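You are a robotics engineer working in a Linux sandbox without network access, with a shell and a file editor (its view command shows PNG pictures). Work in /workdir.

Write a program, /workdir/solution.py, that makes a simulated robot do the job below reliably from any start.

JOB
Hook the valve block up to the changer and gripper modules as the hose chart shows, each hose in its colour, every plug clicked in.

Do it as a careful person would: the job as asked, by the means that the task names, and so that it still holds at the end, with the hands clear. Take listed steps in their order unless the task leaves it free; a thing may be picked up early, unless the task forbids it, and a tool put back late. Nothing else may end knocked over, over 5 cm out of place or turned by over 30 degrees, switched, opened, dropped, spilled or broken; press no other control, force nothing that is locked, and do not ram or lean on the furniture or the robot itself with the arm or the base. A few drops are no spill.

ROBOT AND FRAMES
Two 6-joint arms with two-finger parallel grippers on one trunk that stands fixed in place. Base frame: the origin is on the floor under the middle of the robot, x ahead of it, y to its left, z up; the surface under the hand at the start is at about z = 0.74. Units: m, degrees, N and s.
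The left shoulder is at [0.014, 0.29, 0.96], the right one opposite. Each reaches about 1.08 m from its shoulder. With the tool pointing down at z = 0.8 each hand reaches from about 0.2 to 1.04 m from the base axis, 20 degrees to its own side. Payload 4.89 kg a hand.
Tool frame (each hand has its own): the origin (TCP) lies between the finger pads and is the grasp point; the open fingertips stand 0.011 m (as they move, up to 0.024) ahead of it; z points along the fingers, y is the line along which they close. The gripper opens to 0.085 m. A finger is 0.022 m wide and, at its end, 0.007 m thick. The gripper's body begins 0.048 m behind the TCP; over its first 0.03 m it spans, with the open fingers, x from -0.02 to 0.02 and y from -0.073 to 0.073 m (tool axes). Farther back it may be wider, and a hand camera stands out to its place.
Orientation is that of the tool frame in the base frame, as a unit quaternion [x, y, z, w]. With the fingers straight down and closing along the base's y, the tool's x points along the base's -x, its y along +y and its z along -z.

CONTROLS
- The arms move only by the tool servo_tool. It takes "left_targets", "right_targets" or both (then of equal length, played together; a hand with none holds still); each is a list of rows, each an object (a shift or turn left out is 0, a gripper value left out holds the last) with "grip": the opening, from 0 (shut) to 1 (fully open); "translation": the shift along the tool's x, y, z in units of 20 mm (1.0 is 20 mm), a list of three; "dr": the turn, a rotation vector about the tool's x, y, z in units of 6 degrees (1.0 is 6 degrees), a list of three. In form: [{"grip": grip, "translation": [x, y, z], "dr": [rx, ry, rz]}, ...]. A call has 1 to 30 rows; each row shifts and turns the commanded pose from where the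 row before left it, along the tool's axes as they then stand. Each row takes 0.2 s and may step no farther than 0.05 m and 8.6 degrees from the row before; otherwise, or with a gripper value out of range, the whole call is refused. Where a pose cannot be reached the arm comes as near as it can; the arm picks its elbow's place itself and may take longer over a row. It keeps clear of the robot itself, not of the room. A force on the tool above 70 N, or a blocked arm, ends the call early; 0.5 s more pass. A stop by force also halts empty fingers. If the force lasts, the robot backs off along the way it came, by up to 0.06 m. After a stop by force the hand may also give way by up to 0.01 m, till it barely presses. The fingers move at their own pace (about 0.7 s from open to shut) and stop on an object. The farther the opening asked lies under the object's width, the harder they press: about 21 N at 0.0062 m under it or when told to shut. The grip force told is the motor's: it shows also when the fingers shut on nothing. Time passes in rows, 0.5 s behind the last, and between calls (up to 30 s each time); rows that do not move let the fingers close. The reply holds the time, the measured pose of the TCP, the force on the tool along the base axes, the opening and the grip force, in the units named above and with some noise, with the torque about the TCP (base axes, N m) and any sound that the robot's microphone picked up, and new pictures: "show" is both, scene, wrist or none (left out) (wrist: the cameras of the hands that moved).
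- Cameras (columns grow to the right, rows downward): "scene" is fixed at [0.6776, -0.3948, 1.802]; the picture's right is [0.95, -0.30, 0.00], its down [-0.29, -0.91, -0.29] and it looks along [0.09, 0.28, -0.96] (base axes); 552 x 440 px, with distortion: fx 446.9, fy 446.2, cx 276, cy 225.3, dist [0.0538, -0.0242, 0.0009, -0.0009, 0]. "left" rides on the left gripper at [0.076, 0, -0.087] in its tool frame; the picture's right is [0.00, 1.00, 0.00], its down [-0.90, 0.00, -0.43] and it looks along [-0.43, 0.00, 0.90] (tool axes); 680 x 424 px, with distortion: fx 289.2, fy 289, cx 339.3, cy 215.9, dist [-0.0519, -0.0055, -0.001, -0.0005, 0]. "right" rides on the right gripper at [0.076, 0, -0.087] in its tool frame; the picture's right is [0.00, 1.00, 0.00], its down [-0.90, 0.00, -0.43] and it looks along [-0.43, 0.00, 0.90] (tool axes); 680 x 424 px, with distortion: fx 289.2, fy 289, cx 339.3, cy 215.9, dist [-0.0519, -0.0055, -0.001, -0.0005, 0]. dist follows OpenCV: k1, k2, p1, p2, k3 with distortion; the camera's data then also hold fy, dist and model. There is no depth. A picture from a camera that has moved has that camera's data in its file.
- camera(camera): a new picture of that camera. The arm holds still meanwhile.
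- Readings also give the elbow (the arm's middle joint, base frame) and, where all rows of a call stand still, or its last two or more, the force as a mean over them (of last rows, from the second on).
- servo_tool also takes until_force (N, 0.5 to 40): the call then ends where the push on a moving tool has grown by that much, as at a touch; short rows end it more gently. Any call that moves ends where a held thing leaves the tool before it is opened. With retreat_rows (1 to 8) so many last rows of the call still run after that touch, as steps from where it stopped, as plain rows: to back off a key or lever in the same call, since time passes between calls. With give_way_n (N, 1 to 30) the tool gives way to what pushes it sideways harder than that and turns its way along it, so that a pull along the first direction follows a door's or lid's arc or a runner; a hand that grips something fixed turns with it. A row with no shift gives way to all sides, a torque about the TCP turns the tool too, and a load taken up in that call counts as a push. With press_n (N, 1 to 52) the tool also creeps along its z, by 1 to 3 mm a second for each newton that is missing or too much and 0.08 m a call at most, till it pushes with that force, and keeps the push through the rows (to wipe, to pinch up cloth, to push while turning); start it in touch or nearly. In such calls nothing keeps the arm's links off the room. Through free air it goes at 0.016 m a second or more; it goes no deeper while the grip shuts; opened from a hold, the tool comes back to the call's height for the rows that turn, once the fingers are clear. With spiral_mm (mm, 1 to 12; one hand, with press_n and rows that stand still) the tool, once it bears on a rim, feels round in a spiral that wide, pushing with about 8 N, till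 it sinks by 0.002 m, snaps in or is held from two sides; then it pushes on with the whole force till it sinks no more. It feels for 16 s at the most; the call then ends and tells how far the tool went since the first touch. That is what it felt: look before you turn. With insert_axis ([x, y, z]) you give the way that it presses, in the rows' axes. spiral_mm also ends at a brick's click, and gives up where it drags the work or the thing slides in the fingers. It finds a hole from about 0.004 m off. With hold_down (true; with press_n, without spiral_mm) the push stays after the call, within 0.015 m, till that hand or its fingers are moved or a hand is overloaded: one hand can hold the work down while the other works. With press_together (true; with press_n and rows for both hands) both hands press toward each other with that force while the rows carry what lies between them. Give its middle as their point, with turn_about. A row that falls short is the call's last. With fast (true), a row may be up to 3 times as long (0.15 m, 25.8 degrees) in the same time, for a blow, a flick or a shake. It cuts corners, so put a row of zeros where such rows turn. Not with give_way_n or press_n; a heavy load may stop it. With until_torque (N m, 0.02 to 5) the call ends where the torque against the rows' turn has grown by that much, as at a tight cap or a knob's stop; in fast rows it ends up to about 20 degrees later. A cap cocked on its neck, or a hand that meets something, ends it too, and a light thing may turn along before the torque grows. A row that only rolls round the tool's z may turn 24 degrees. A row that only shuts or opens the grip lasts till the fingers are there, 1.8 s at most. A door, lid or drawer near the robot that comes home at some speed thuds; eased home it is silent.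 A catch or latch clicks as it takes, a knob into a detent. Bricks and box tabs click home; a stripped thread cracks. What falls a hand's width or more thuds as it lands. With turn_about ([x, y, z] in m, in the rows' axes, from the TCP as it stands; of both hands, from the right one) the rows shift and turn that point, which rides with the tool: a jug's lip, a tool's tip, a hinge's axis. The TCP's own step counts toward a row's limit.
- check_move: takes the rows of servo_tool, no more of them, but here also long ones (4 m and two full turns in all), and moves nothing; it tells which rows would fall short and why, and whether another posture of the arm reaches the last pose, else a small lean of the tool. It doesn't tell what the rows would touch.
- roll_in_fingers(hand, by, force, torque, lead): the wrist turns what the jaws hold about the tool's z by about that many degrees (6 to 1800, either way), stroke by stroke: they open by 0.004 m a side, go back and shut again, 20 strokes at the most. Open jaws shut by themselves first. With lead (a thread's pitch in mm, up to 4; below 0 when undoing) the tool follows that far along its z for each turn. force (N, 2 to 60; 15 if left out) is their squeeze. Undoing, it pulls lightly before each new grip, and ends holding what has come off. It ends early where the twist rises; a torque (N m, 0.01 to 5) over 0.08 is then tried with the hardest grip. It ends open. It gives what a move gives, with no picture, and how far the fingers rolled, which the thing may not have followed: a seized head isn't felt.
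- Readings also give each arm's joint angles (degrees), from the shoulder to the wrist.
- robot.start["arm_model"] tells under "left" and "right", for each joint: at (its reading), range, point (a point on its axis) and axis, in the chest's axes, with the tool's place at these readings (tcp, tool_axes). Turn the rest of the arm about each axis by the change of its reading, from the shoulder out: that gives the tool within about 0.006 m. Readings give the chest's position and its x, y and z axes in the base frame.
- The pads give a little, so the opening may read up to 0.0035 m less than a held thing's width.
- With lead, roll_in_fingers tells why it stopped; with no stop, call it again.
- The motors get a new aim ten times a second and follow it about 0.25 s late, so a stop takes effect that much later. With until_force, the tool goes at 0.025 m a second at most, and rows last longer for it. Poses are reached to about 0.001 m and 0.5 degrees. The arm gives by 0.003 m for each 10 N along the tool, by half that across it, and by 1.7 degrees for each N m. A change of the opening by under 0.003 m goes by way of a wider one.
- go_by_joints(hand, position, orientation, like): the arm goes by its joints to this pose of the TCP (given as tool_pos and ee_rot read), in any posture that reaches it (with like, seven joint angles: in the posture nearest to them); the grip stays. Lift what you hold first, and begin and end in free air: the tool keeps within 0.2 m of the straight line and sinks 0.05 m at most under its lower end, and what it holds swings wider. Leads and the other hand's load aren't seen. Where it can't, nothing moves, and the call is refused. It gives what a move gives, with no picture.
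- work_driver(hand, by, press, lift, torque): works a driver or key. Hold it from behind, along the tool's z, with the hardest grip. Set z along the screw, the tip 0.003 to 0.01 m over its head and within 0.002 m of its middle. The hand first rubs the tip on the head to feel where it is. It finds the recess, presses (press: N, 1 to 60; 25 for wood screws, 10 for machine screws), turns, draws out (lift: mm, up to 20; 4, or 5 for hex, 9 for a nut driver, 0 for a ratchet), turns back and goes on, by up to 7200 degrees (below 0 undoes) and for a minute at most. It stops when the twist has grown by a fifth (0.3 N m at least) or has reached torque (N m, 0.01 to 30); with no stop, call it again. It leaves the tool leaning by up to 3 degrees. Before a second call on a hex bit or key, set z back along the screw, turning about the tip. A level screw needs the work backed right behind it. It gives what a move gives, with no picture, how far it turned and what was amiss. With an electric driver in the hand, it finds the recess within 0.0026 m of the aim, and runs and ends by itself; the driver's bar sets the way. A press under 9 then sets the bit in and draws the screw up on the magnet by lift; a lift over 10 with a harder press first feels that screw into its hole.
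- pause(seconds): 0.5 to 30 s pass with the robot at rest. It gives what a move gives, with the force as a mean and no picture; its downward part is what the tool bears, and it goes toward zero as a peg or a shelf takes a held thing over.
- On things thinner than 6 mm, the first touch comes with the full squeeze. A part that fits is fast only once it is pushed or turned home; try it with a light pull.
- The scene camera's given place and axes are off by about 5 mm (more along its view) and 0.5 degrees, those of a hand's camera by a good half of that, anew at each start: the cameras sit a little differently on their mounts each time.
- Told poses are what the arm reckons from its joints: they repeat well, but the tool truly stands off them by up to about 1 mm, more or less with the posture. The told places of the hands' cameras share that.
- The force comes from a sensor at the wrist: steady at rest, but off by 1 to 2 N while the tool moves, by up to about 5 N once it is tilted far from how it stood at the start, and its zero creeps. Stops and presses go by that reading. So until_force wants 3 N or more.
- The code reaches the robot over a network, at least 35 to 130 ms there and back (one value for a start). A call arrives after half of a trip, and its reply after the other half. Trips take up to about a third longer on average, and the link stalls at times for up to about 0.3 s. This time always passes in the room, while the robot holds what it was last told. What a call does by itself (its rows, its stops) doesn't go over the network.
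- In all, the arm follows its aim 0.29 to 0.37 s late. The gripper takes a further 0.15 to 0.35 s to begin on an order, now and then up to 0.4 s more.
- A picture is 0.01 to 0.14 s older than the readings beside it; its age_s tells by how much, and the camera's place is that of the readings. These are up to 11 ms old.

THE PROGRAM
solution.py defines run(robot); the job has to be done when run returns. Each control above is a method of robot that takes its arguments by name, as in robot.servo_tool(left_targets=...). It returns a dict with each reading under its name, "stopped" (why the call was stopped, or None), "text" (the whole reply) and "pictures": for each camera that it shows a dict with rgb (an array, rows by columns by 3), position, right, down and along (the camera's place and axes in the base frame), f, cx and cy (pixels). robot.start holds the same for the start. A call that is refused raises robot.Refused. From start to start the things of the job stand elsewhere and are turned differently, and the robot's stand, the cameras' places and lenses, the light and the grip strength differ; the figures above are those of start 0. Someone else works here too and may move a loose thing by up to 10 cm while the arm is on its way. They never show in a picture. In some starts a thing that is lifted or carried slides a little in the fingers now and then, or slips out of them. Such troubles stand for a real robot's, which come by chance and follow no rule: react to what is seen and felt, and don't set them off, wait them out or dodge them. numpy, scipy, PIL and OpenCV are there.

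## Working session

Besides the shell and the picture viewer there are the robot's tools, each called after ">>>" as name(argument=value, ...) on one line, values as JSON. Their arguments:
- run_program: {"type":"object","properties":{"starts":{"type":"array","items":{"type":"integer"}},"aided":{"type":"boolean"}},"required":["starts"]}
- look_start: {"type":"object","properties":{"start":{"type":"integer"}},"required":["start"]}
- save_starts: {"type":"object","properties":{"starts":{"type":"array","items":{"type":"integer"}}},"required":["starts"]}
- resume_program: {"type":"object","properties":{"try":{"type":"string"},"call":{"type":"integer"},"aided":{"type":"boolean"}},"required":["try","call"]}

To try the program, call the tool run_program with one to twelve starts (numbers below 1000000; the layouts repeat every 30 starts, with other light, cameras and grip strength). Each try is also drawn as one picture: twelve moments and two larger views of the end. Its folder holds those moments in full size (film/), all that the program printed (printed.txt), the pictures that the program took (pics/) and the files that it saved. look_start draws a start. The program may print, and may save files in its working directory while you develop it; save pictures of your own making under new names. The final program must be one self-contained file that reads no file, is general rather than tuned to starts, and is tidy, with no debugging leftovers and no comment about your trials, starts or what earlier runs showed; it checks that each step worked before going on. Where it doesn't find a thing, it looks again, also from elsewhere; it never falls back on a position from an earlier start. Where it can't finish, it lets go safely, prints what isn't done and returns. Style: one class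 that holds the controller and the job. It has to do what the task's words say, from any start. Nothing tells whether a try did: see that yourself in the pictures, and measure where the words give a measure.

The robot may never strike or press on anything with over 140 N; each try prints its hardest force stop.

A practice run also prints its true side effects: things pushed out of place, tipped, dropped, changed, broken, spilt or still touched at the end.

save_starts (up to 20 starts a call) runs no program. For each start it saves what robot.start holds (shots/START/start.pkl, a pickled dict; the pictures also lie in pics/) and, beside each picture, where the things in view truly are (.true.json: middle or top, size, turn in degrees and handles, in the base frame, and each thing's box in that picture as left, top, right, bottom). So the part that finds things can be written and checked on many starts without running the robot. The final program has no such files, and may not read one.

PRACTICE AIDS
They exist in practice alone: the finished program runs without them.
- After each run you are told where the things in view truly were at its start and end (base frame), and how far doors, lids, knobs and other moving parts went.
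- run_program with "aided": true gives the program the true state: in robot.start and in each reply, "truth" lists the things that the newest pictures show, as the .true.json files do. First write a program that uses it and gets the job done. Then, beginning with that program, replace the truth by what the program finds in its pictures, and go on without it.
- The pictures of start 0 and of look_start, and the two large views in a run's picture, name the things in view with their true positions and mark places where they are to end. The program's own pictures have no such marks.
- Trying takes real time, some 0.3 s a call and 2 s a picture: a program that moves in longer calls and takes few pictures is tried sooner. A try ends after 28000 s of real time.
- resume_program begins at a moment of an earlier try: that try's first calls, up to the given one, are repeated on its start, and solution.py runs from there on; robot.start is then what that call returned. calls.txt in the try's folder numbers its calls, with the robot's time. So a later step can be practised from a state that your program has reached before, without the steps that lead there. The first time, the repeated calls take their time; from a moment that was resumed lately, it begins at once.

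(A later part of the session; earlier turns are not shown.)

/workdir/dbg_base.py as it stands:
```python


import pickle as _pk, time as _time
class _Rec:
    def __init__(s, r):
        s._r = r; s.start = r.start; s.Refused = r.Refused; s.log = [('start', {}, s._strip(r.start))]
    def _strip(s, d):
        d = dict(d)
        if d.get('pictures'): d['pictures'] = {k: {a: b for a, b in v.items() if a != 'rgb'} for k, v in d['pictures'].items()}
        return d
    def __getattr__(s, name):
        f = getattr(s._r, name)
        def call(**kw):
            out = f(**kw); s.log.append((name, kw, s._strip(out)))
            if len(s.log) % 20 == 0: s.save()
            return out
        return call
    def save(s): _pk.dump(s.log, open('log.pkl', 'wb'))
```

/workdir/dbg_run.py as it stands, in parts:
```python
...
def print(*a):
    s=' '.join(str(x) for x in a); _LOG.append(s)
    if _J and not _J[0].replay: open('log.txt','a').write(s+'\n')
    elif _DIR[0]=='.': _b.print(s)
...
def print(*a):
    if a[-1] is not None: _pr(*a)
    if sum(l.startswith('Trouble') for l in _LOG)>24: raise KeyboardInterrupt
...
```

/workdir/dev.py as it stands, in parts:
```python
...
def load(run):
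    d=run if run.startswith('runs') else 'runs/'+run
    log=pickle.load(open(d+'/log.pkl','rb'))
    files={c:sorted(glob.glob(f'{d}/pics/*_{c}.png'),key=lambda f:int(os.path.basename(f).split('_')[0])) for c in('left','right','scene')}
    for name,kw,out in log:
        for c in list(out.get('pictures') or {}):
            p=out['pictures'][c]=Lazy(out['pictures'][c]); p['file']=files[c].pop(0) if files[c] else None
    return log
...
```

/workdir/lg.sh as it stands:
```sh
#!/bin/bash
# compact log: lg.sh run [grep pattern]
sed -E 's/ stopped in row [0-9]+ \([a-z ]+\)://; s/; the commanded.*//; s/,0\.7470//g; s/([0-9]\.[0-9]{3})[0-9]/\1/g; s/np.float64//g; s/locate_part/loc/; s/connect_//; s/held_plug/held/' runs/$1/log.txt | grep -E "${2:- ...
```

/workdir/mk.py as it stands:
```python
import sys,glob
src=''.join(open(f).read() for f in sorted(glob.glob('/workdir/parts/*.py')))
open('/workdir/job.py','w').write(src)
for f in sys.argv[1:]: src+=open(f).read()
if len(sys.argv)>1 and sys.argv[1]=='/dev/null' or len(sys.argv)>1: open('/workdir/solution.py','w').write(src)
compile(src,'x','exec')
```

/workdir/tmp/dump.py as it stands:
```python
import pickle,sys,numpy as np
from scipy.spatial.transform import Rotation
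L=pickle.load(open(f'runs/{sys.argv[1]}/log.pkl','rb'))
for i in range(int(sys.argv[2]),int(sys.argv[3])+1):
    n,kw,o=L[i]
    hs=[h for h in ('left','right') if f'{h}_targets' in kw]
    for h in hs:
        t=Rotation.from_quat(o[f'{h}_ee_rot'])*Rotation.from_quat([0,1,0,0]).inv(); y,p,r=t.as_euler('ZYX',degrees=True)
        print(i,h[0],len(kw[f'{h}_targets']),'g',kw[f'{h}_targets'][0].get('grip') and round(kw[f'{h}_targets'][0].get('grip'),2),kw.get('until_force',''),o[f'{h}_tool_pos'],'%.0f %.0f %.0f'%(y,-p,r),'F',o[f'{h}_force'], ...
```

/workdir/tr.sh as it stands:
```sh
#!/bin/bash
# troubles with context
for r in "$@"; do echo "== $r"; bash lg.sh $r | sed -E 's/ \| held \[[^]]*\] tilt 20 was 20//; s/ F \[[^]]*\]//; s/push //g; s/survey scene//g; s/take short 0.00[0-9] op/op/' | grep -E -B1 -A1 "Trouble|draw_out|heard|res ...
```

View /workdir/tmp/b1.png

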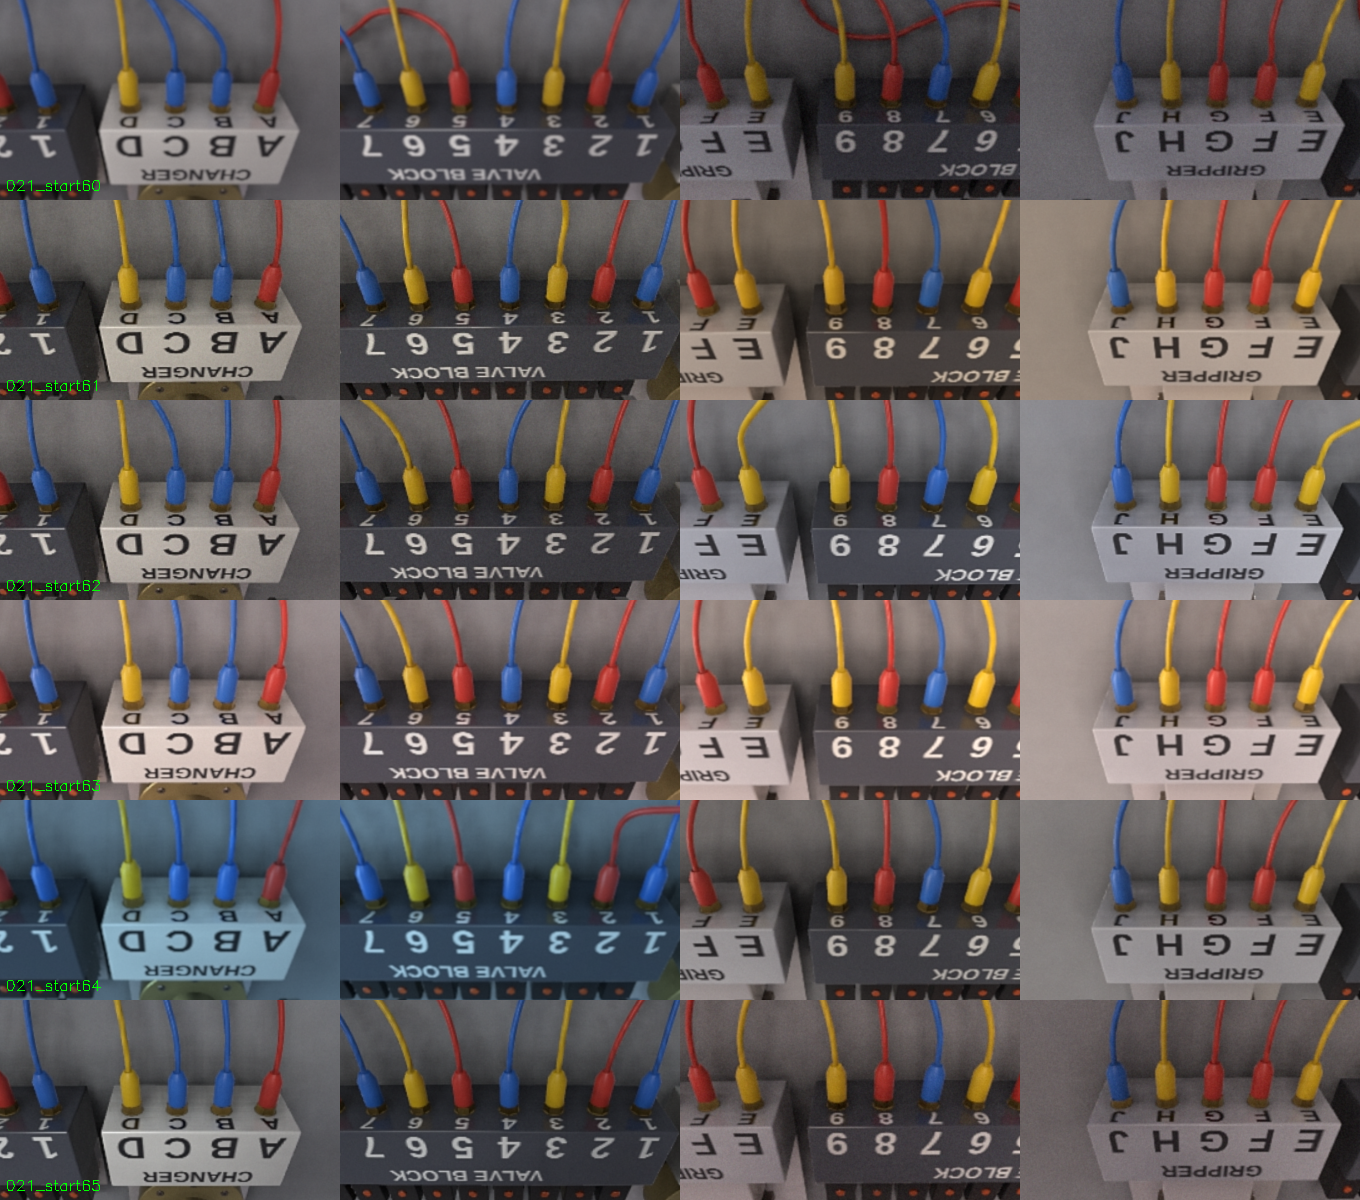

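View /workdir/tmp/b2.png

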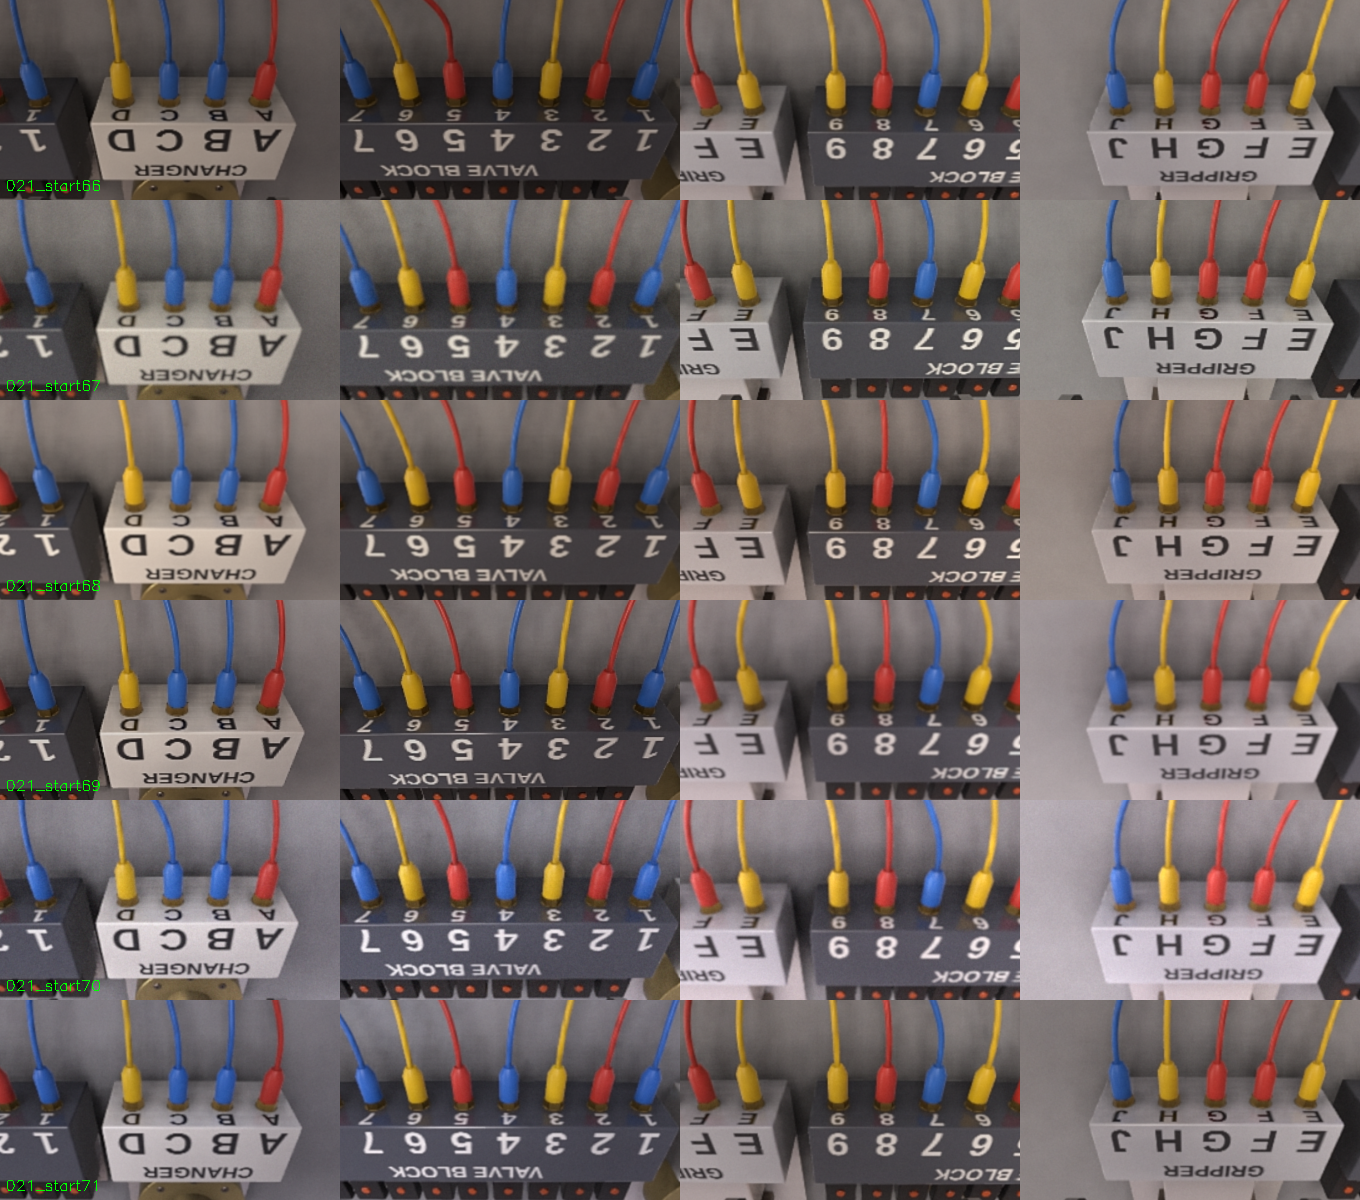

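View /workdir/runs/021_start62/film.png

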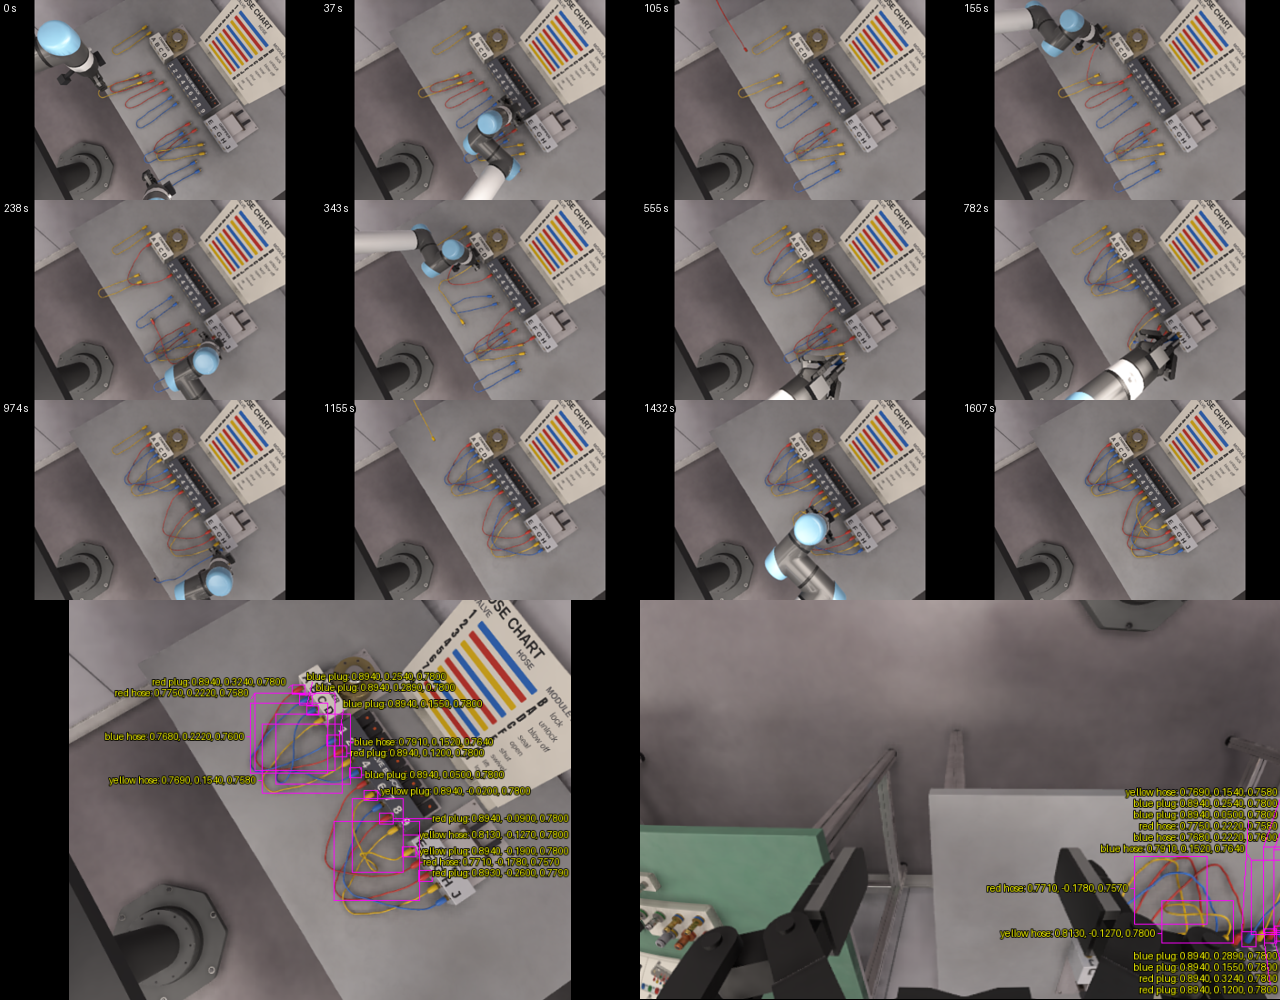

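```bash
cd /workdir; cp job.py tmp/job_v4.py; python mk.py dbg_base.py dbg_run.py
```

```text
(no output)
```

>>> run_program(starts=[61,62,64])

```text
start 61: the program ran to its end; ended at 1291 s after 429 calls; force stops 0; side effects: none; picture: runs/022_start61/film.png
truly, at the start (base frame, m): blue hose middle [0.674, 0.01, 0.745]; blue plug middle [0.804, 0.028, 0.747], turned -89.0 degrees; blue plug middle [0.803, -0.013, 0.747], turned -94.0 degrees; red hose middle [0.706, 0.161, 0.744]; red plug middle [0.833, 0.184, 0.747], turned -92.0 degrees; red plug middle [0.837, 0.143, 0.747], turned -91.0 degrees; yellow hose middle [0.836, 0.376, 0.743]; yellow plug middle [0.951, 0.439, 0.747], turned -71.0 degrees; yellow plug middle [0.966, 0.398, 0.747], turned -71.0 degrees; blue hose middle [0.834, -0.41, 0.743]; blue plug middle [0.963, -0.384, 0.747], turned -88.0 degrees; blue plug middle [0.964, -0.428, 0.747], turned -88.0 degrees; red hose middle [0.721, 0.028, 0.745]; red plug middle [0.844, 0.066, 0.747], turned -85.0 degrees; red plug middle [0.856, 0.023, 0.747], turned -84.0 degrees; yellow hose middle [0.716, 0.212, 0.744]
truly, at the end (base frame, m): blue hose middle [0.774, 0.147, 0.762]; blue plug middle [0.894, 0.255, 0.78], turned -90.0 degrees; blue plug middle [0.894, 0.05, 0.78], turned -90.0 degrees; red hose middle [0.776, 0.222, 0.756]; red plug middle [0.893, 0.325, 0.779], turned -91.0 degrees; red plug middle [0.894, 0.12, 0.78], turned -90.0 degrees; yellow hose middle [0.769, 0.148, 0.759]; yellow plug middle [0.894, 0.22, 0.78], turned -90.0 degrees; yellow plug middle [0.894, 0.085, 0.78], turned -90.0 degrees; blue hose middle [0.785, -0.191, 0.762]; blue plug middle [0.894, -0.055, 0.78], turned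 -90.0 degrees; blue plug middle [0.894, -0.33, 0.78], turned -90.0 degrees; red hose middle [0.771, -0.178, 0.758]; red plug middle [0.893, -0.09, 0.78], turned -89.0 degrees; red plug middle [0.894, -0.26, 0.78], turned -90.0 degrees; yellow hose middle [0.772, -0.099, 0.769]
18 seated; draws 2 | something is in the fingers' way. something is in the fingers' way. the plug can't be got at. the plug can't be got at.

start 62: the program ran to its end; ended at 1153 s after 388 calls; force stops 0; side effects: none; picture: runs/022_start62/film.png
truly, at the start (base frame, m): blue hose middle [0.708, -0.001, 0.743]; blue plug middle [0.836, 0.026, 0.747], turned -87.0 degrees; blue plug middle [0.838, -0.018, 0.747], turned -87.0 degrees; red hose middle [0.684, 0.208, 0.745]; red plug middle [0.816, 0.199, 0.747], turned -99.0 degrees; red plug middle [0.804, 0.155, 0.747], turned -103.0 degrees; yellow hose middle [0.807, 0.413, 0.743]; yellow plug middle [0.935, 0.441, 0.747], turned -87.0 degrees; yellow plug middle [0.937, 0.397, 0.747], turned -87.0 degrees; blue hose middle [0.619, -0.322, 0.743]; blue plug middle [0.75, -0.312, 0.747], turned -96.0 degrees; blue plug middle [0.746, -0.356, 0.747], turned -96.0 degrees; red hose middle [0.709, 0.108, 0.743]; red plug middle [0.84, 0.119, 0.747], turned -95.0 degrees; red plug middle [0.837, 0.075, 0.747], turned -95.0 degrees; yellow hose middle [0.621, 0.228, 0.743]
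truly, at the end (base frame, m): blue hose middle [0.768, 0.225, 0.76]; blue plug middle [0.894, 0.289, 0.78], turned -90.0 degrees; blue plug middle [0.894, 0.155, 0.78], turned -90.0 degrees; red hose middle [0.775, 0.223, 0.757]; red plug middle [0.894, 0.324, 0.78], turned -90.0 degrees; red plug middle [0.894, 0.12, 0.78], turned -90.0 degrees; yellow hose middle [0.791, -0.113, 0.781]; yellow plug middle [0.894, -0.02, 0.78], turned -90.0 degrees; yellow plug middle [0.894, -0.19, 0.78], turned 92.0 degrees; blue hose middle [0.784, -0.192, 0.764]; blue plug middle [0.894, -0.055, 0.78], turned -90.0 degrees; blue plug middle [0.894, -0.33, 0.78], turned -90.0 degrees; red hose middle [0.772, -0.177, 0.756]; red plug middle [0.894, -0.09, 0.78], turned -90.0 degrees; red plug middle [0.894, -0.26, 0.78], turned -90.0 degrees; yellow hose middle [0.768, 0.154, 0.758]
18 seated; draws 0 | the plug would not click in.

start 64: the program ran to its end; ended at 1300 s after 458 calls; force stops 0; side effects: none; picture: runs/022_start64/film.png
truly, at the start (base frame, m): blue hose middle [0.678, 0.152, 0.745]; blue plug middle [0.806, 0.119, 0.747], turned -106.0 degrees; blue plug middle [0.786, 0.078, 0.747], turned -116.0 degrees; red hose middle [0.678, 0.247, 0.743]; red plug middle [0.802, 0.292, 0.747], turned -80.0 degrees; red plug middle [0.81, 0.249, 0.747], turned -80.0 degrees; yellow hose middle [0.687, 0.54, 0.743]; yellow plug middle [0.814, 0.504, 0.747], turned -115.0 degrees; yellow plug middle [0.795, 0.464, 0.747], turned -115.0 degrees; blue hose middle [0.696, -0.29, 0.743]; blue plug middle [0.821, -0.248, 0.747], turned -81.0 degrees; blue plug middle [0.828, -0.292, 0.747], turned -81.0 degrees; red hose middle [0.716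, 0.165, 0.744]; red plug middle [0.838, 0.21, 0.747], turned -83.0 degrees; red plug middle [0.85, 0.166, 0.747], turned -80.0 degrees; yellow hose middle [0.628, 0.415, 0.743]
truly, at the end (base frame, m): blue hose middle [0.768, 0.316, 0.765]; blue plug middle [0.894, 0.255, 0.78], turned 90.0 degrees; blue plug middle [0.894, 0.39, 0.78], turned 90.0 degrees; red hose middle [0.779, -0.001, 0.762]; red plug middle [0.894, 0.115, 0.78], turned -90.0 degrees; red plug middle [0.894, -0.125, 0.78], turned -89.0 degrees; yellow hose middle [0.769, 0.258, 0.761]; yellow plug middle [0.893, 0.32, 0.779], turned -90.0 degrees; yellow plug middle [0.894, 0.185, 0.78], turned -90.0 degrees; blue hose middle [0.784, -0.094, 0.766]; blue plug middle [0.893, 0.045, 0.781], turned -88.0 degrees; blue plug middle [0.894, -0.23, 0.78], turned -90.0 degrees; red hose middle [0.774, 0.324, 0.761]; red plug middle [0.892, 0.424, 0.779], turned -88.0 degrees; red plug middle [0.894, 0.22, 0.78], turned -90.0 degrees; yellow hose middle [0.771, -0.003, 0.758]
18 seated; draws 1 | something is in the fingers' way. a move ended early: stopped in row 2 (lef the plug would not click in. the grip is too shallow to hold. a move ended early: stopped in row 2 (lef
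```

```bash
cd /workdir; cp job.py solution.py; bash tr.sh 022_start61 022_start62 022_start64
```

```text
== 022_start61
[80] second left Y(0.825,0.308 y-110 s0.66) 3 from D | loc Y(0.827,0.330,0.747 y97 p16 s0.62)
Trouble: something is in the fingers' way. | (12,122,c0.6) | (10,122,c3.5)
[92] second left Y(0.687,-0.037 y-80 s0.54) 3 from D | loc Y(0.689,-0.042,0.747 y-80 p1 s0.79) | op 0.014 | 0.007  | 0.010 snap | (14,2222222,c2.3)
--
[216] first right R(0.804,-0.099 y-75 s0.71) F 1 | loc R(0.806,-0.098,0.744 y-80 p1 s0.77)
Trouble: something is in the fingers' way. | (9,21222,c0.0)
[227] first right B(0.961,-0.426 y1 s0.70) J 1 | loc B(0.964,-0.429,0.745 y2 p-0 s0.87) | op 0.014 | 0.007  | 0.010 snap | (6,22,c23.4)
--
[263] first left Y(0.854,0.320 y69 s0.78) 6 1 | loc Y(0.855,0.321,0.746 y72 p3 s0.72) | cover 22
Trouble: the plug can't be got at. | (7,2212,c6.1)
[268] first right R(0.824,-0.095 y-79 s0.76) 5 -1 | loc R(0.825,-0.093,0.744 y-78 p-3 s0.65) | cover 31
Trouble: the plug can't be got at. | (6,222,c13.5)
[273] draw_out H[R(0.823,-0.095 y-75 s0.69),R(0.806,-0.101 y-80 s0.56) c20] | loc R(0.780,0.002,0.743 y-71 p-9 s0.84) | op 0.002 | (7,1222,c6.1)
[295] first left B(0.843,0.022 y48 s0.86) 4 1 | loc B(0.843,0.021,0.745 y50 p-0 s0.89) | op 0.014 | 0.007  | 0.010 snap | (8,2,c25.5)
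--
[352] second right R(0.708,-0.127 y-111 s0.92) F from 5 | loc R(0.710,-0.128,0.745 y-110 p8 s0.84) | op 0.014 | 0.010 snap | (3,2,c15.0)
[367] draw_out H[Y(0.854,0.318 y69 s0.73),Y(0.828,0.331 y95 s0.64) c15] | loc Y(0.809,0.183,0.742 y81 p3 s0.95) | op 0.003 | (2,2,c19.8)
[389] first right Y(0.697,-0.014 y-76 s0.76) E 1 | loc Y(0.699,-0.014,0.745 y-81 p7 s0.80) | op 0.013 | 0.010 snap | (1,2,c26.0)
misses: 0
== 022_start62
[319] first left Y(0.934,0.439 y4 s0.76) 6 1 | loc Y(0.935,0.440,0.746 y4 p5 s0.82) | op 0.014 | 0.006  | 0.010 snap | (2,12,c25.8)
[340] second right Y(0.667,0.232 y92 s0.87) E from 6 | loc Y(0.667,0.232,0.748 y95 p6 s0.88) | op 0.014 | 0.000  | 0.000  | 0.001  | 0.001  | held unseen
Trouble: the plug would not click in. | (2,12,c12.4)
[367] second right Y(0.760,-0.222 y-56 s0.72) E from 6 | loc Y(0.759,-0.221,0.749 y-57 p-13 s0.75) | op 0.014 | 0.008  | 0.010 snap | check_seats missing 
misses: 4
== 022_start64
[210] first left B(0.796,0.123 y-93 s0.58) B -1 | loc B(0.796,0.122,0.747 y-83 p2 s0.73)
Trouble: something is in the fingers' way. | (9,22122,c6.2)
[221] first left Y(0.793,0.464 y-24 s0.78) 3 1 | loc Y(0.794,0.464 y-26 p-2 s0.67) | op 0.014 | 0.007  | 0.009 snap | (4,12,c22.1)
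[242] second left Y(0.751,0.391 y41 s0.77) D from 3 | loc Y(0.752,0.391 y50 p7 s0.75) | cover 7 | op 0.016
Trouble: a move ended early: the force on the tool changed by as much as was asked | (4,12,c21.1)
[257] second left Y(0.742,0.388 y48 s0.78) D from 3 | loc Y(0.743,0.389,0.748 y55 p10 s0.75) | cover 2 | op 0.014 | held unseen | held unseen
Trouble: the plug would not click in. | (8,22,c17.3)
[274] second left Y(0.773,0.318 y27 s0.83) D from 3 | loc Y(0.775,0.319,0.745 y28 p-0 s0.66)
Trouble: the grip is too shallow to hold. | (7,112,c22.3)
[285] second left Y(0.776,0.317 y26 s0.84) D from 3 | loc Y(0.776,0.318,0.746 y27 p0 s0.65) | op 0.014
Trouble: a move ended early: the force on the tool changed by as much as was asked | (4,12,c24.9)
[300] draw_out H[Y(0.917,0.173,0.744 y0 s0.00),Y(0.763,0.319 y38 s0.83) c25] | loc Y(0.672,0.228,0.745 y63 p0 s0.95) | op 0.003 | (7,22,c15.0)
[321] second left Y(0.794,0.340 y33 s0.81) D from 3 | loc Y(0.795,0.341,0.744 y33 p-5 s0.64) | op 0.014 | 0.001  | 0.000  | 0.006  | 0.010 snap | (6,2112,c23.5)
misses: 2
```

```bash
cd /workdir; cat > tmp/flow.py <<'E'
import sys,glob,os,json,numpy as np
r=sys.argv[1]
T={int(l.split()[0]):float(l.split()[1]) for l in open(f'runs/{r}/calls.txt') if l.split()[0].isdigit()}
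P={}
for f in glob.glob(f'runs/{r}/pics/*.json'):
    b=os.path.basename(f); n=int(b.split('_')[0]); d=json.load(open(f))
    if 'position' in d: P.setdefault(n,[]).append((b.split('_')[1][0],np.round(d['position'],2),np.round(d['along'],1)))
s=''
for n in sorted(T):
    if int(sys.argv[2])<=n<=int(sys.argv[3]):
        s+=f' {T[n]-T.get(n-1,0):.1f}'
        if n in P:
            c,p,a=P[n][-1]
            if p[2]>1.09 and a[0]<-0.3: continue
            s+=f'[{n}{c}'+('S' if p[2]>1.09 else f' {p[0]},{p[1]}')+']'
            if p[2]>1.09: s+='\n'
print(s)
E
ls runs/021_start61/pics | head -5; head -3 runs/021_start61/calls.txt; python tmp/flow.py 021_start61 20 240;  python tmp/flow.py 021_start62 20 140
```

```text
000_left.json
000_left.png
000_right.json
000_right.png
000_scene.json
1 2.1 s servo_tool
2 4.1 s servo_tool
3 5.6 s servo_tool
 1.3[20r 0.77,-0.1] 3.3[21r 0.77,-0.25] 1.8 9.6 1.9[24l 0.83,0.01] 1.6 1.7[26l 0.83,0.02] 1.7[27l 0.79,0.01] 1.3[28lS]
 2.0 1.5[30lS]
 2.1 17.7 6.7[33l 0.76,0.3] 6.7[34l 0.75,0.19] 1.7 1.4 1.4 3.0 2.3 1.3 1.5 1.9 1.7 5.5 1.5 1.8 1.7 1.5 1.9 1.5[50l 0.76,0.32] 11.2 1.3 1.4 3.4 2.2 1.8 1.3[57lS]
 3.1 1.8[59lS]
 8.0[60l 0.79,0.15] 2.6 1.7[62l 0.68,0.14] 1.9 1.7 1.4 1.9 1.3 2.4 17.6 6.8 6.7[71l 0.76,0.12] 1.7 1.3 1.4 3.3 2.2 1.8 1.3[78rS]
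 1.9[79rS]
 1.8 4.8 1.8[82l 0.69,-0.06] 1.7[83l 0.71,-0.16] 1.7 1.5 1.9 1.3 12.2 1.3 1.4 3.5 2.4 1.3 1.3 3.1 1.8 5.4[97l 0.76,0.29] 2.3 1.6 1.6 1.8 1.3 1.9 1.3[104lS]
 2.8[105lS]
 17.6[106l 0.78,0.13] 6.7[107l 0.67,0.11] 6.7 1.7 1.4 1.4 3.1 1.8 1.3 1.9 1.8[116l 0.76,0.15] 4.4 1.5 1.6 1.8 1.5 1.9[122lS]
 1.5 11.7[124rS]
 1.3 1.4[126r 0.77,-0.37] 3.4[127r 0.72,-0.28] 2.3 1.4 1.3 3.2 1.8 6.0 2.3 1.5 1.7 1.7 1.3 2.0 1.5[140r 0.76,-0.13] 2.1 17.7 6.7 6.9 1.7 1.6[146rS]
 1.3[147rS]
 3.2[148r 0.56,-0.3] 2.2[149r 0.67,-0.29] 1.3 1.4 2.0 1.7 4.6 1.5 1.7 1.7[157r 0.76,-0.3] 1.5 1.9 1.3 11.6 1.3 1.4 3.8[164rS]
 1.3[165lS]
 1.5 4.0[167r 0.77,-0.05] 1.8 4.9[169r 0.76,0.06] 1.9 2.5 1.6 1.7 1.6 1.9 1.3 2.1 17.6 6.7 6.8 1.7[181r 0.76,-0.09] 1.3 1.4 3.3 2.1 1.3 1.3 2.0[188rS]
 1.7[189rS]
 4.2[190r 0.57,-0.31] 1.5[191r 0.68,-0.29] 1.4 1.8 1.5 1.9 1.5 11.1 1.3 1.6[199r 0.76,-0.26] 3.6 2.2 1.3 1.3 3.1[204rS]
 1.8[205lS]
 5.1 2.9[207l 0.75,0.14] 1.5[208l 0.73,0.04] 1.8 1.7 1.4 1.9 1.3 3.5 3.1 1.7 4.9 2.5 1.6 1.6 1.7[221l 0.76,0.25] 1.4 1.9 1.5 2.5 17.7 6.8[227lS]
 6.7[228lS]
 1.7[229l 0.78,0.1] 1.3[230l 0.68,0.08] 1.4 3.0 2.1 1.8 1.3 2.0 1.7 4.5[238l 0.76,0.05] 1.6 1.8
 1.6[20r 0.77,-0.1] 3.4 1.8[22r 0.77,-0.25] 8.3 2.0 1.6[25l 0.83,0.01] 1.8 1.8[27l 0.83,0.01] 1.5[28l 0.79,0.01] 2.0[29lS]
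 1.6 2.4[31rS]
 17.7 6.8 6.8[34l 0.75,0.28] 1.9[35l 0.73,0.17] 1.3 1.6 3.1 2.1 1.9 1.3 2.0 1.8 5.1 1.6 1.8 1.8 1.3 2.0 1.5 11.4[51l 0.76,0.12] 1.3 1.5 3.3 2.2 1.4 1.5 3.2[58lS]
 1.9 7.3[60lS]
 2.4[61l 0.56,0.31] 1.7 1.9[63l 0.67,0.29] 1.7 1.6 2.0 1.8 2.2 17.8 6.8 6.8 1.8[72l 0.76,0.32] 1.3 1.5 3.1 2.2 1.4 1.4 1.9[79rS]
 1.9[80lS]
 5.1 1.6 1.8[83r 0.75,-0.03] 1.8[84r 0.76,0.08] 1.4 1.9 1.4 11.3 1.4 1.4 3.0 2.3 1.4 1.3 4.1 2.7 5.8 2.6[98r 0.76,-0.26] 1.6 1.8 1.8 1.6 1.9 1.8 2.4[105rS]
 17.9[106rS]
 6.8[107r 0.79,-0.12] 6.7[108r 0.68,-0.1] 1.8 1.4 1.5 3.4 2.2 1.4 1.4 1.9 1.8[117r 0.76,-0.09] 4.9 1.6 1.8 1.7 1.4 2.0[123lS]
 1.3 13.3[125rS]
 1.3 1.5[127l 0.69,0.35] 3.1[128l 0.67,0.24] 2.3 1.3 1.4 3.3 1.8 5.2 2.5 1.6 1.8 1.8 1.4 2.0
```

```bash
cd /workdir; cat > tmp/flow.py <<'E'
import sys,glob,os,json,numpy as np
r=sys.argv[1]
P={}
for f in glob.glob(f'runs/{r}/pics/*.json'):
    b=os.path.basename(f); n=int(b.split('_')[0]); d=json.load(open(f))
    if 'position' in d: P.setdefault(n,[]).append((b.split('_')[1][0],np.round(d['position'],2),np.round(d['along'],1)))
s='';last=False
for n in sorted(P):
    if int(sys.argv[2])<=n<=int(sys.argv[3]):
            c,p,a=P[n][-1]; S=p[2]>1.09
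            if S and not last: s+='\n'
            last=S
            s+=f'[{n}{c if len(P[n])==1 else "b"}'+('S' if S else f' {p[0]},{p[1]}')+']'
print(s)
E
python tmp/flow.py 021_start61 225 600;  python tmp/flow.py 021_start62 120 600; wc -l runs/021_start61/calls.txt
```

```text
[227lS][228lS][229l 0.78,0.1][230l 0.68,0.08][238l 0.76,0.05]
[244bS][246bS][248r 0.67,-0.1][249r 0.76,-0.04]
[256bS][257bS][260l 0.84,0.51][261l 0.87,0.41][273l 0.76,0.22]
[279lS][280lS][281l 0.56,0.02][282l 0.67,0.05][290l 0.76,0.08]
[296bS][297bS][299r 0.72,-0.11][300r 0.8,-0.03][313r 0.76,0.01]
[318rS][319rS][320r 0.56,-0.13][321r 0.67,-0.12][328r 0.76,-0.23]
[334bS][335bS][337r 0.89,-0.54][338r 0.88,-0.43][350r 0.76,-0.33]
[356rS][357rS][358r 0.8,-0.15][359r 0.7,-0.1][367r 0.76,-0.06]
[373bS][374bS][376l 0.93,0.25][377l 0.82,0.25]
[378bS][379bS][381l 0.72,0.31][382l 0.81,0.25]
[391bS][392bS][394l 0.77,0.21][395l 0.74,0.11]
[408bS][409bS][411l 0.74,0.25][412l 0.64,0.2]
[421bS][422bS][424l 0.86,0.22][425l 0.75,0.2]
[433bS][434bS][436l 0.73,0.4][437l 0.84,0.37]
[438bS][439bS][442l 0.77,0.21][443l 0.74,0.1][456l 0.78,0.25][457l 0.78,0.05][458l 0.78,0.11][459l 0.78,-0.01][461r 0.78,-0.12][462r 0.78,-0.28]
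[464lS][466lS][467lS][468lS][469l 0.7,0.12][470l 0.81,0.1]
[488lS][489lS][490l 0.77,0.19][491l 0.76,0.08][499l 0.76,0.08]
[505bS][506bS][508r 0.66,0.01][509r 0.72,0.1][521r 0.76,-0.02]
[527rS][528rS][529r 0.56,-0.2][530r 0.67,-0.2][537r 0.76,-0.19][544l 0.78,0.25][545l 0.78,0.05][547r 0.78,-0.12][548r 0.78,-0.28]

[123bS][125bS][127l 0.69,0.35][128l 0.67,0.24][141l 0.76,0.22]
[148lS][149lS][150l 0.53,0.06][151l 0.64,0.07][160l 0.76,0.08]
[166bS][167bS][170l 0.84,0.16][171l 0.77,0.07][183l 0.76,0.29]
[190lS][191lS][192l 0.78,0.13][193l 0.67,0.11][201l 0.76,0.15]
[207bS][208bS][210r 0.66,-0.42][211r 0.67,-0.31][224r 0.76,0.05]
[230rS][231rS][233l 0.57,-0.17][235l 0.68,-0.15][243l 0.76,0.25]
[249bS][250bS][252r 0.69,-0.37][253r 0.74,-0.27][266r 0.76,-0.3]
[272rS][273rS][274r 0.81,-0.13][275r 0.7,-0.11][283r 0.76,-0.13]
[289bS][290bS][292r 0.76,-0.32][293r 0.74,-0.21]
[304bS][305bS][307r 0.85,-0.36][308r 0.81,-0.26][320r 0.76,-0.23]
[326rS][327rS][329l 0.56,-0.03][330l 0.67,-0.06][338l 0.76,0.01]
[344bS][345bS][347r 0.59,-0.27][348r 0.68,-0.21][360r 0.76,-0.33]
[367rS][368rS][369rS][370rS][371rS][372rS][374l 0.78,0.25][375l 0.78,0.05][377r 0.78,-0.12][378r 0.78,-0.28]
[379rS][380rS][381rS][382rS][383rS][384rS][385r 0.46,-0.38][386r 0.5,-0.28]
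[405rS][406rS][407r 0.78,-0.28][408r 0.67,-0.28][416r 0.76,-0.06]
[424bS][425bS][427l 0.85,0.55][428l 0.85,0.44][440l 0.76,-0.02]
[446lS][447lS][449r 0.53,0.09][450r 0.63,0.14]
[452lS][453lS][455r 0.56,0.14][456r 0.67,0.15][464r 0.76,-0.19][478r 0.76,-0.19]
[485rS][486rS][487rS][488rS][489rS][490rS][491r 0.79,-0.19][492r 0.68,-0.15]
[493rS][494rS][496lS][497lS][499r 0.69,-0.24][500r 0.74,-0.15]
[501rS][502rS][504lS][505lS][508rS][509rS][510r 0.78,-0.21][511r 0.68,-0.16]
[512rS][513rS][515l 0.62,-0.05][516l 0.73,-0.02]
[535rS][537rS][538r 0.75,-0.17][539r 0.75,-0.06]
[540rS][541rS][543l 0.65,-0.12][544l 0.65,-0.01]
[563rS][564rS][567lS][568lS][570rS][571rS][572r 0.84,-0.05][573r 0.73,-0.04]
[574rS][575rS][576rS][577rS][578rS][579rS][580r 0.63,-0.2][581r 0.69,-0.11][588r 0.76,-0.19][595l 0.78,0.25][597l 0.78,0.05][599r 0.78,-0.12][600r 0.78,-0.28]
493 runs/021_start61/calls.txt
```

```bash
cd /workdir; cat > tmp/ms.py <<'E'
import sys,glob,cv2,numpy as np
cols=int(sys.argv[1]); ims=[]
for a in sys.argv[2:]:
    r,ns=a.split(':')
    for n in ns.split(','):
        h=n[-1] if n[-1] in 'lr' else ''; n=int(n.rstrip('lr'))
        f=sorted(glob.glob(f'runs/{r}/pics/{n:03d}_{h}*.png'))[0]
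        im=cv2.imread(f)[:300,100:580]; im=np.uint8(np.clip(im*140./np.median(im),0,255)); im=cv2.resize(im[::-1,::-1],None,fx=0.75,fy=0.75,interpolation=cv2.INTER_AREA)
        cv2.putText(im,f'{r[-2:]}:{n}',(3,14),0,0.5,(0,255,0),1); ims.append(im)
while len(ims)%cols: ims.append(ims[0]*0)
cv2.imwrite('tmp/a.png',np.vstack([np.hstack(ims[i:i+cols]) for i in range(0,len(ims),cols)]))
E
python tmp/ms.py 4 021_start61:246r,248,249,257r 021_start62:290r,292,293,305r 021_start62:453l,456,464,478 021_start62:486,492,500,511 021_start62:516,537,539,573
```

```text
(no output)
```

View /workdir/tmp/a.png

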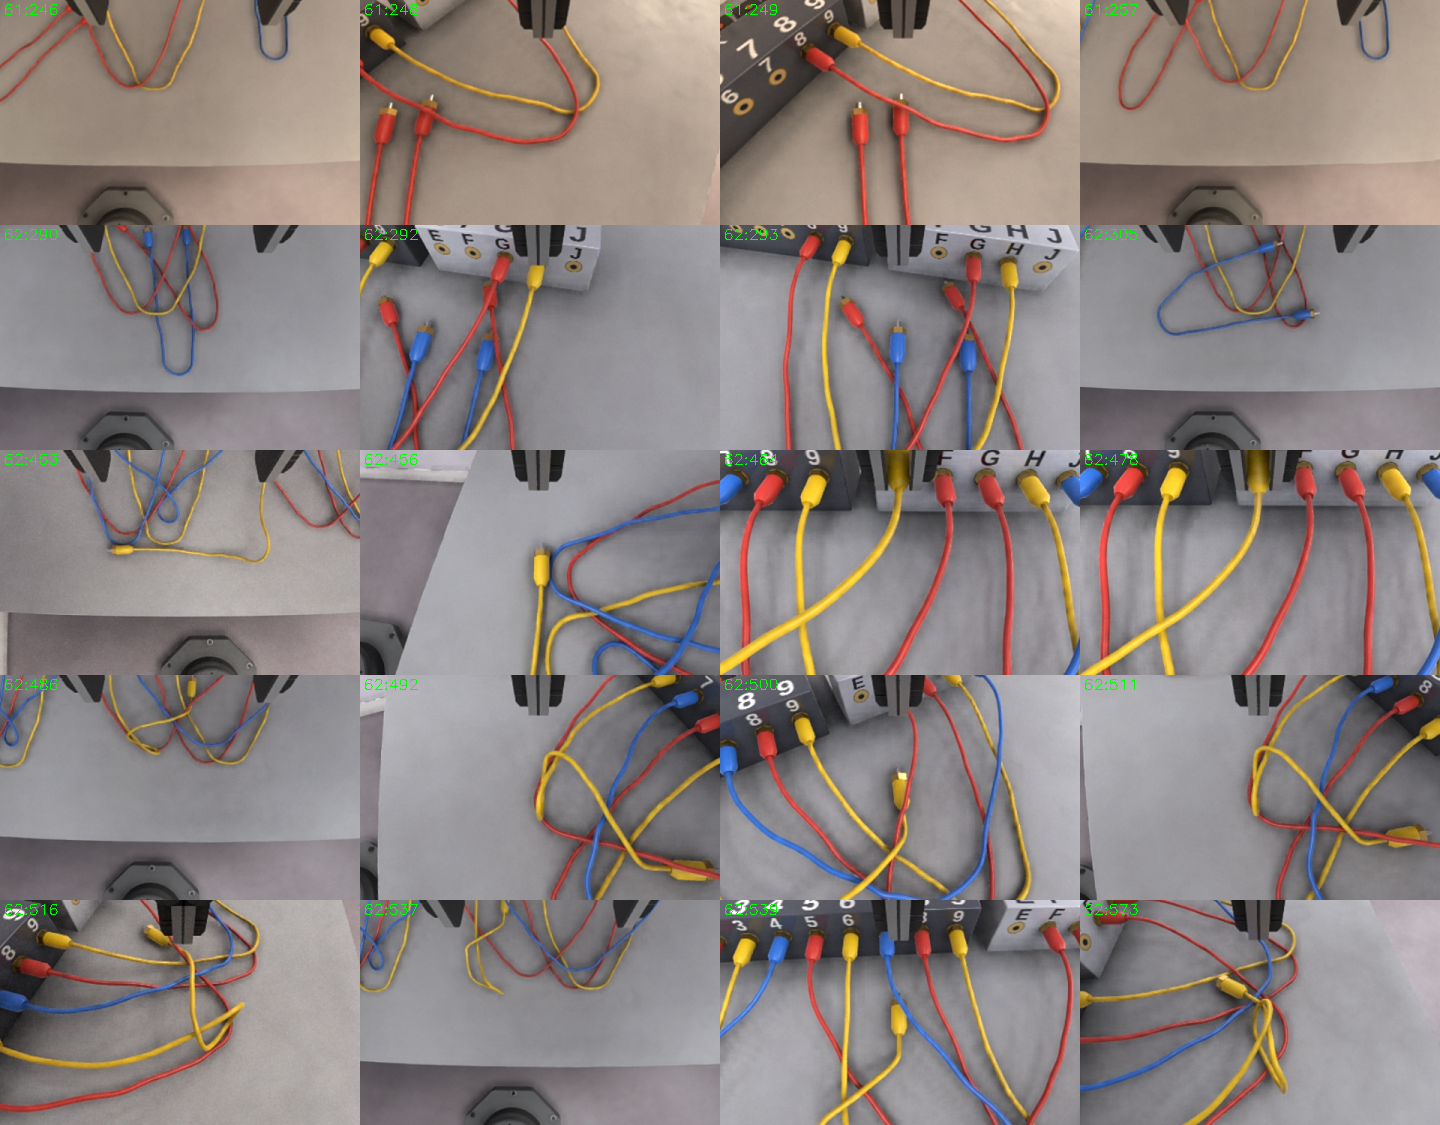

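```bash
cd /workdir; python tmp/dump.py 022_start62 341 366 | cut -c1-150; grep -n -A14 "^\[340\]" runs/022_start62/log.txt | cut -c1-160; ls runs/022_start62/pics | grep png | tail -22 | tr '\n' ' '; ls runs/022_start64/pics | grep png | awk -F_ '$1>255 && $1<345' | tr '\n' ' '
```

```text
341 l 13 g None  [0.4604, 0.6006, 1.0491] -0 0 -0 F [-0.9, -0.3, 0.8] op 0.0853 0.1  
342 r 21 g 0  [0.5555, 0.2399, 0.8672] 92 10 0 F [-0.9, 0.7, 1.2] op 0.0 27.9  
343 r 4 g 0  [0.6666, 0.2427, 0.8682] 92 10 0 F [-1.0, 1.1, 1.5] op 0.0 28.5  
344 r 4 g 0  [0.6689, 0.2078, 0.7998] 95 20 -0 F [-1.1, 1.5, 1.5] op 0.0 28.4  
345 r 5 g None 6 [0.6688, 0.2132, 0.7842] 95 20 0 F [-0.9, 1.2, 1.9] op 0.0 27.9  
346 r 1 g 0.27  [0.6688, 0.2131, 0.7839] 95 20 -0 F [-1.0, 1.4, 2.1] op 0.0228 0.1  
347 r 6 g None 12 [0.6684, 0.2189, 0.768] 95 20 -0 F [-1.2, 1.4, 1.5] op 0.0228 0.1  
348 r 1 g 0.0  [0.6686, 0.2187, 0.7684] 95 20 -0 F [0.2, 1.3, 2.7] op 0.014 34.6  
349 r 15 g None 5 [0.8481, -0.1913, 0.8645] -0 20 0 F [0.5, 1.6, 0.7] op 0.014 34.9  
350 r 3 g None  [0.8588, -0.1909, 0.827] -0 20 -0 F [0.8, 0.8, 0.9] op 0.014 35.1  
351 r 3 g None  [0.8608, -0.1911, 0.796] 0 20 -0 F [0.8, 1.2, 1.0] op 0.014 34.9  
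352 r 19 g None 12 [0.8685, -0.1916, 0.7954] 0 20 -0 F [0.1, 1.1, 0.7] op 0.014 35.1 stopped in row 10 (right hand): the force on the tool change 
353 r 1 g None  [0.8617, -0.191, 0.8] -0 20 0 F [0.8, 1.3, 0.7] op 0.014 34.8  
354 r 18 g None 12 [0.8687, -0.1907, 0.7991] -0 20 0 F [-0.6, 1.2, 0.7] op 0.014 34.7 stopped in row 9 (right hand): the force on the tool changed 
355 r 1 g None  [0.8613, -0.1915, 0.7939] 0 21 -0 F [1.0, 1.6, 0.8] op 0.014 34.9  
356 r 19 g None 12 [0.8691, -0.1916, 0.7935] -0 20 -0 F [0.0, 1.4, 0.3] op 0.014 34.9 stopped in row 10 (right hand): the force on the tool change 
357 r 1 g None  [0.8605, -0.1911, 0.7956] -0 20 -0 F [0.8, 1.3, 0.5] op 0.014 34.8  
358 r 19 g None 12 [0.8691, -0.1908, 0.7961] -0 20 -0 F [-1.3, 0.9, 0.8] op 0.0136 34.7 stopped in row 9 (right hand): the force on the tool changed 
359 r 2 g None  [0.8578, -0.1911, 0.7961] -0 20 0 F [1.0, 1.3, 0.9] op 0.0136 34.7  
360 r 3 g None  [0.8574, -0.1915, 0.8238] -0 20 0 F [0.7, 1.1, 0.2] op 0.0136 35.1  
361 r 2 g None 6 [0.8571, -0.1915, 0.865] -0 20 0 F [0.8, 1.4, 0.5] op 0.0136 35.3  
362 r 5 g None 6 [0.7537, -0.1916, 0.8649] -0 20 0 F [1.1, 0.9, 0.6] op 0.0136 34.4  
363 r 10 g None 6 [0.7537, -0.1917, 0.772] -0 20 0 F [0.9, 1.4, 1.5] op 0.0136 34.8  
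364 r 1 g 0.27  [0.7536, -0.1918, 0.772] -0 20 0 F [0.8, 1.1, 1.1] op 0.0236 0.0  
365 r 3 g None  [0.7224, -0.1915, 0.8562] -0 20 -0 F [1.0, 0.8, 0.8] op 0.0236 0.0  
366 r 6 g 1  [0.773, -0.0703, 1.0341] -0 14 0 F [0.5, 1.0, 0.7] op 0.0853 0.0  
122:[340] connect_second right Y(0.667,0.232 y92 s0.87) E from 6
123-  [343] locate_part Y(0.667,0.232,0.7480 y95 p6 s0.88)
124-  [348] take short 0.0006 op 0.014 F [0.2 1.3 2.7]
125-  [350] held_plug [-0.0037,-0.0,-0.0027] tilt 20 was 20
126-  [352] push 0.0004 
127-  [354] push 0.0006 
128-  [356] push 0.0011 
129-  [358] push 0.0010 
130-  [360] held_plug unseen
131-Trouble: the plug would not click in.
132-  [367] survey scene(2,12,c12.4)
133-[367] connect_second right Y(0.760,-0.222 y-56 s0.72) E from 6
134-  [369] locate_part Y(0.759,-0.221,0.7494 y-57 p-13 s0.75)
135-  [374] take short 0.0007 op 0.014 F [0.  0.6 1. ]
136-  [376] held_plug [-0.0002,0.0,-0.0002] tilt 20 was 20
367_left.png 367_right.png 368_left.png 368_right.png 370_left.png 371_left.png 383_left.png 389_left.png 390_left.png 392_right.png 393_right.png 401_right.png 411_right.png 417_right.png 418_right.png 419_right.png 420_right.png 428_right.png 435_left.png 436_left.png 438_right.png 439_right.png 256_left.png 263_left.png 263_right.png 265_left.png 265_right.png 267_left.png 268_left.png 280_left.png 286_left.png 287_left.png 288_left.png 289_left.png 302_left.png 303_left.png 304_left.png 305_left.png 313_left.png 314_left.png 320_left.png 321_left.png 322_left.png 323_left.png 332_left.png 333_left.png 334_left.png 335_left.png 
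```

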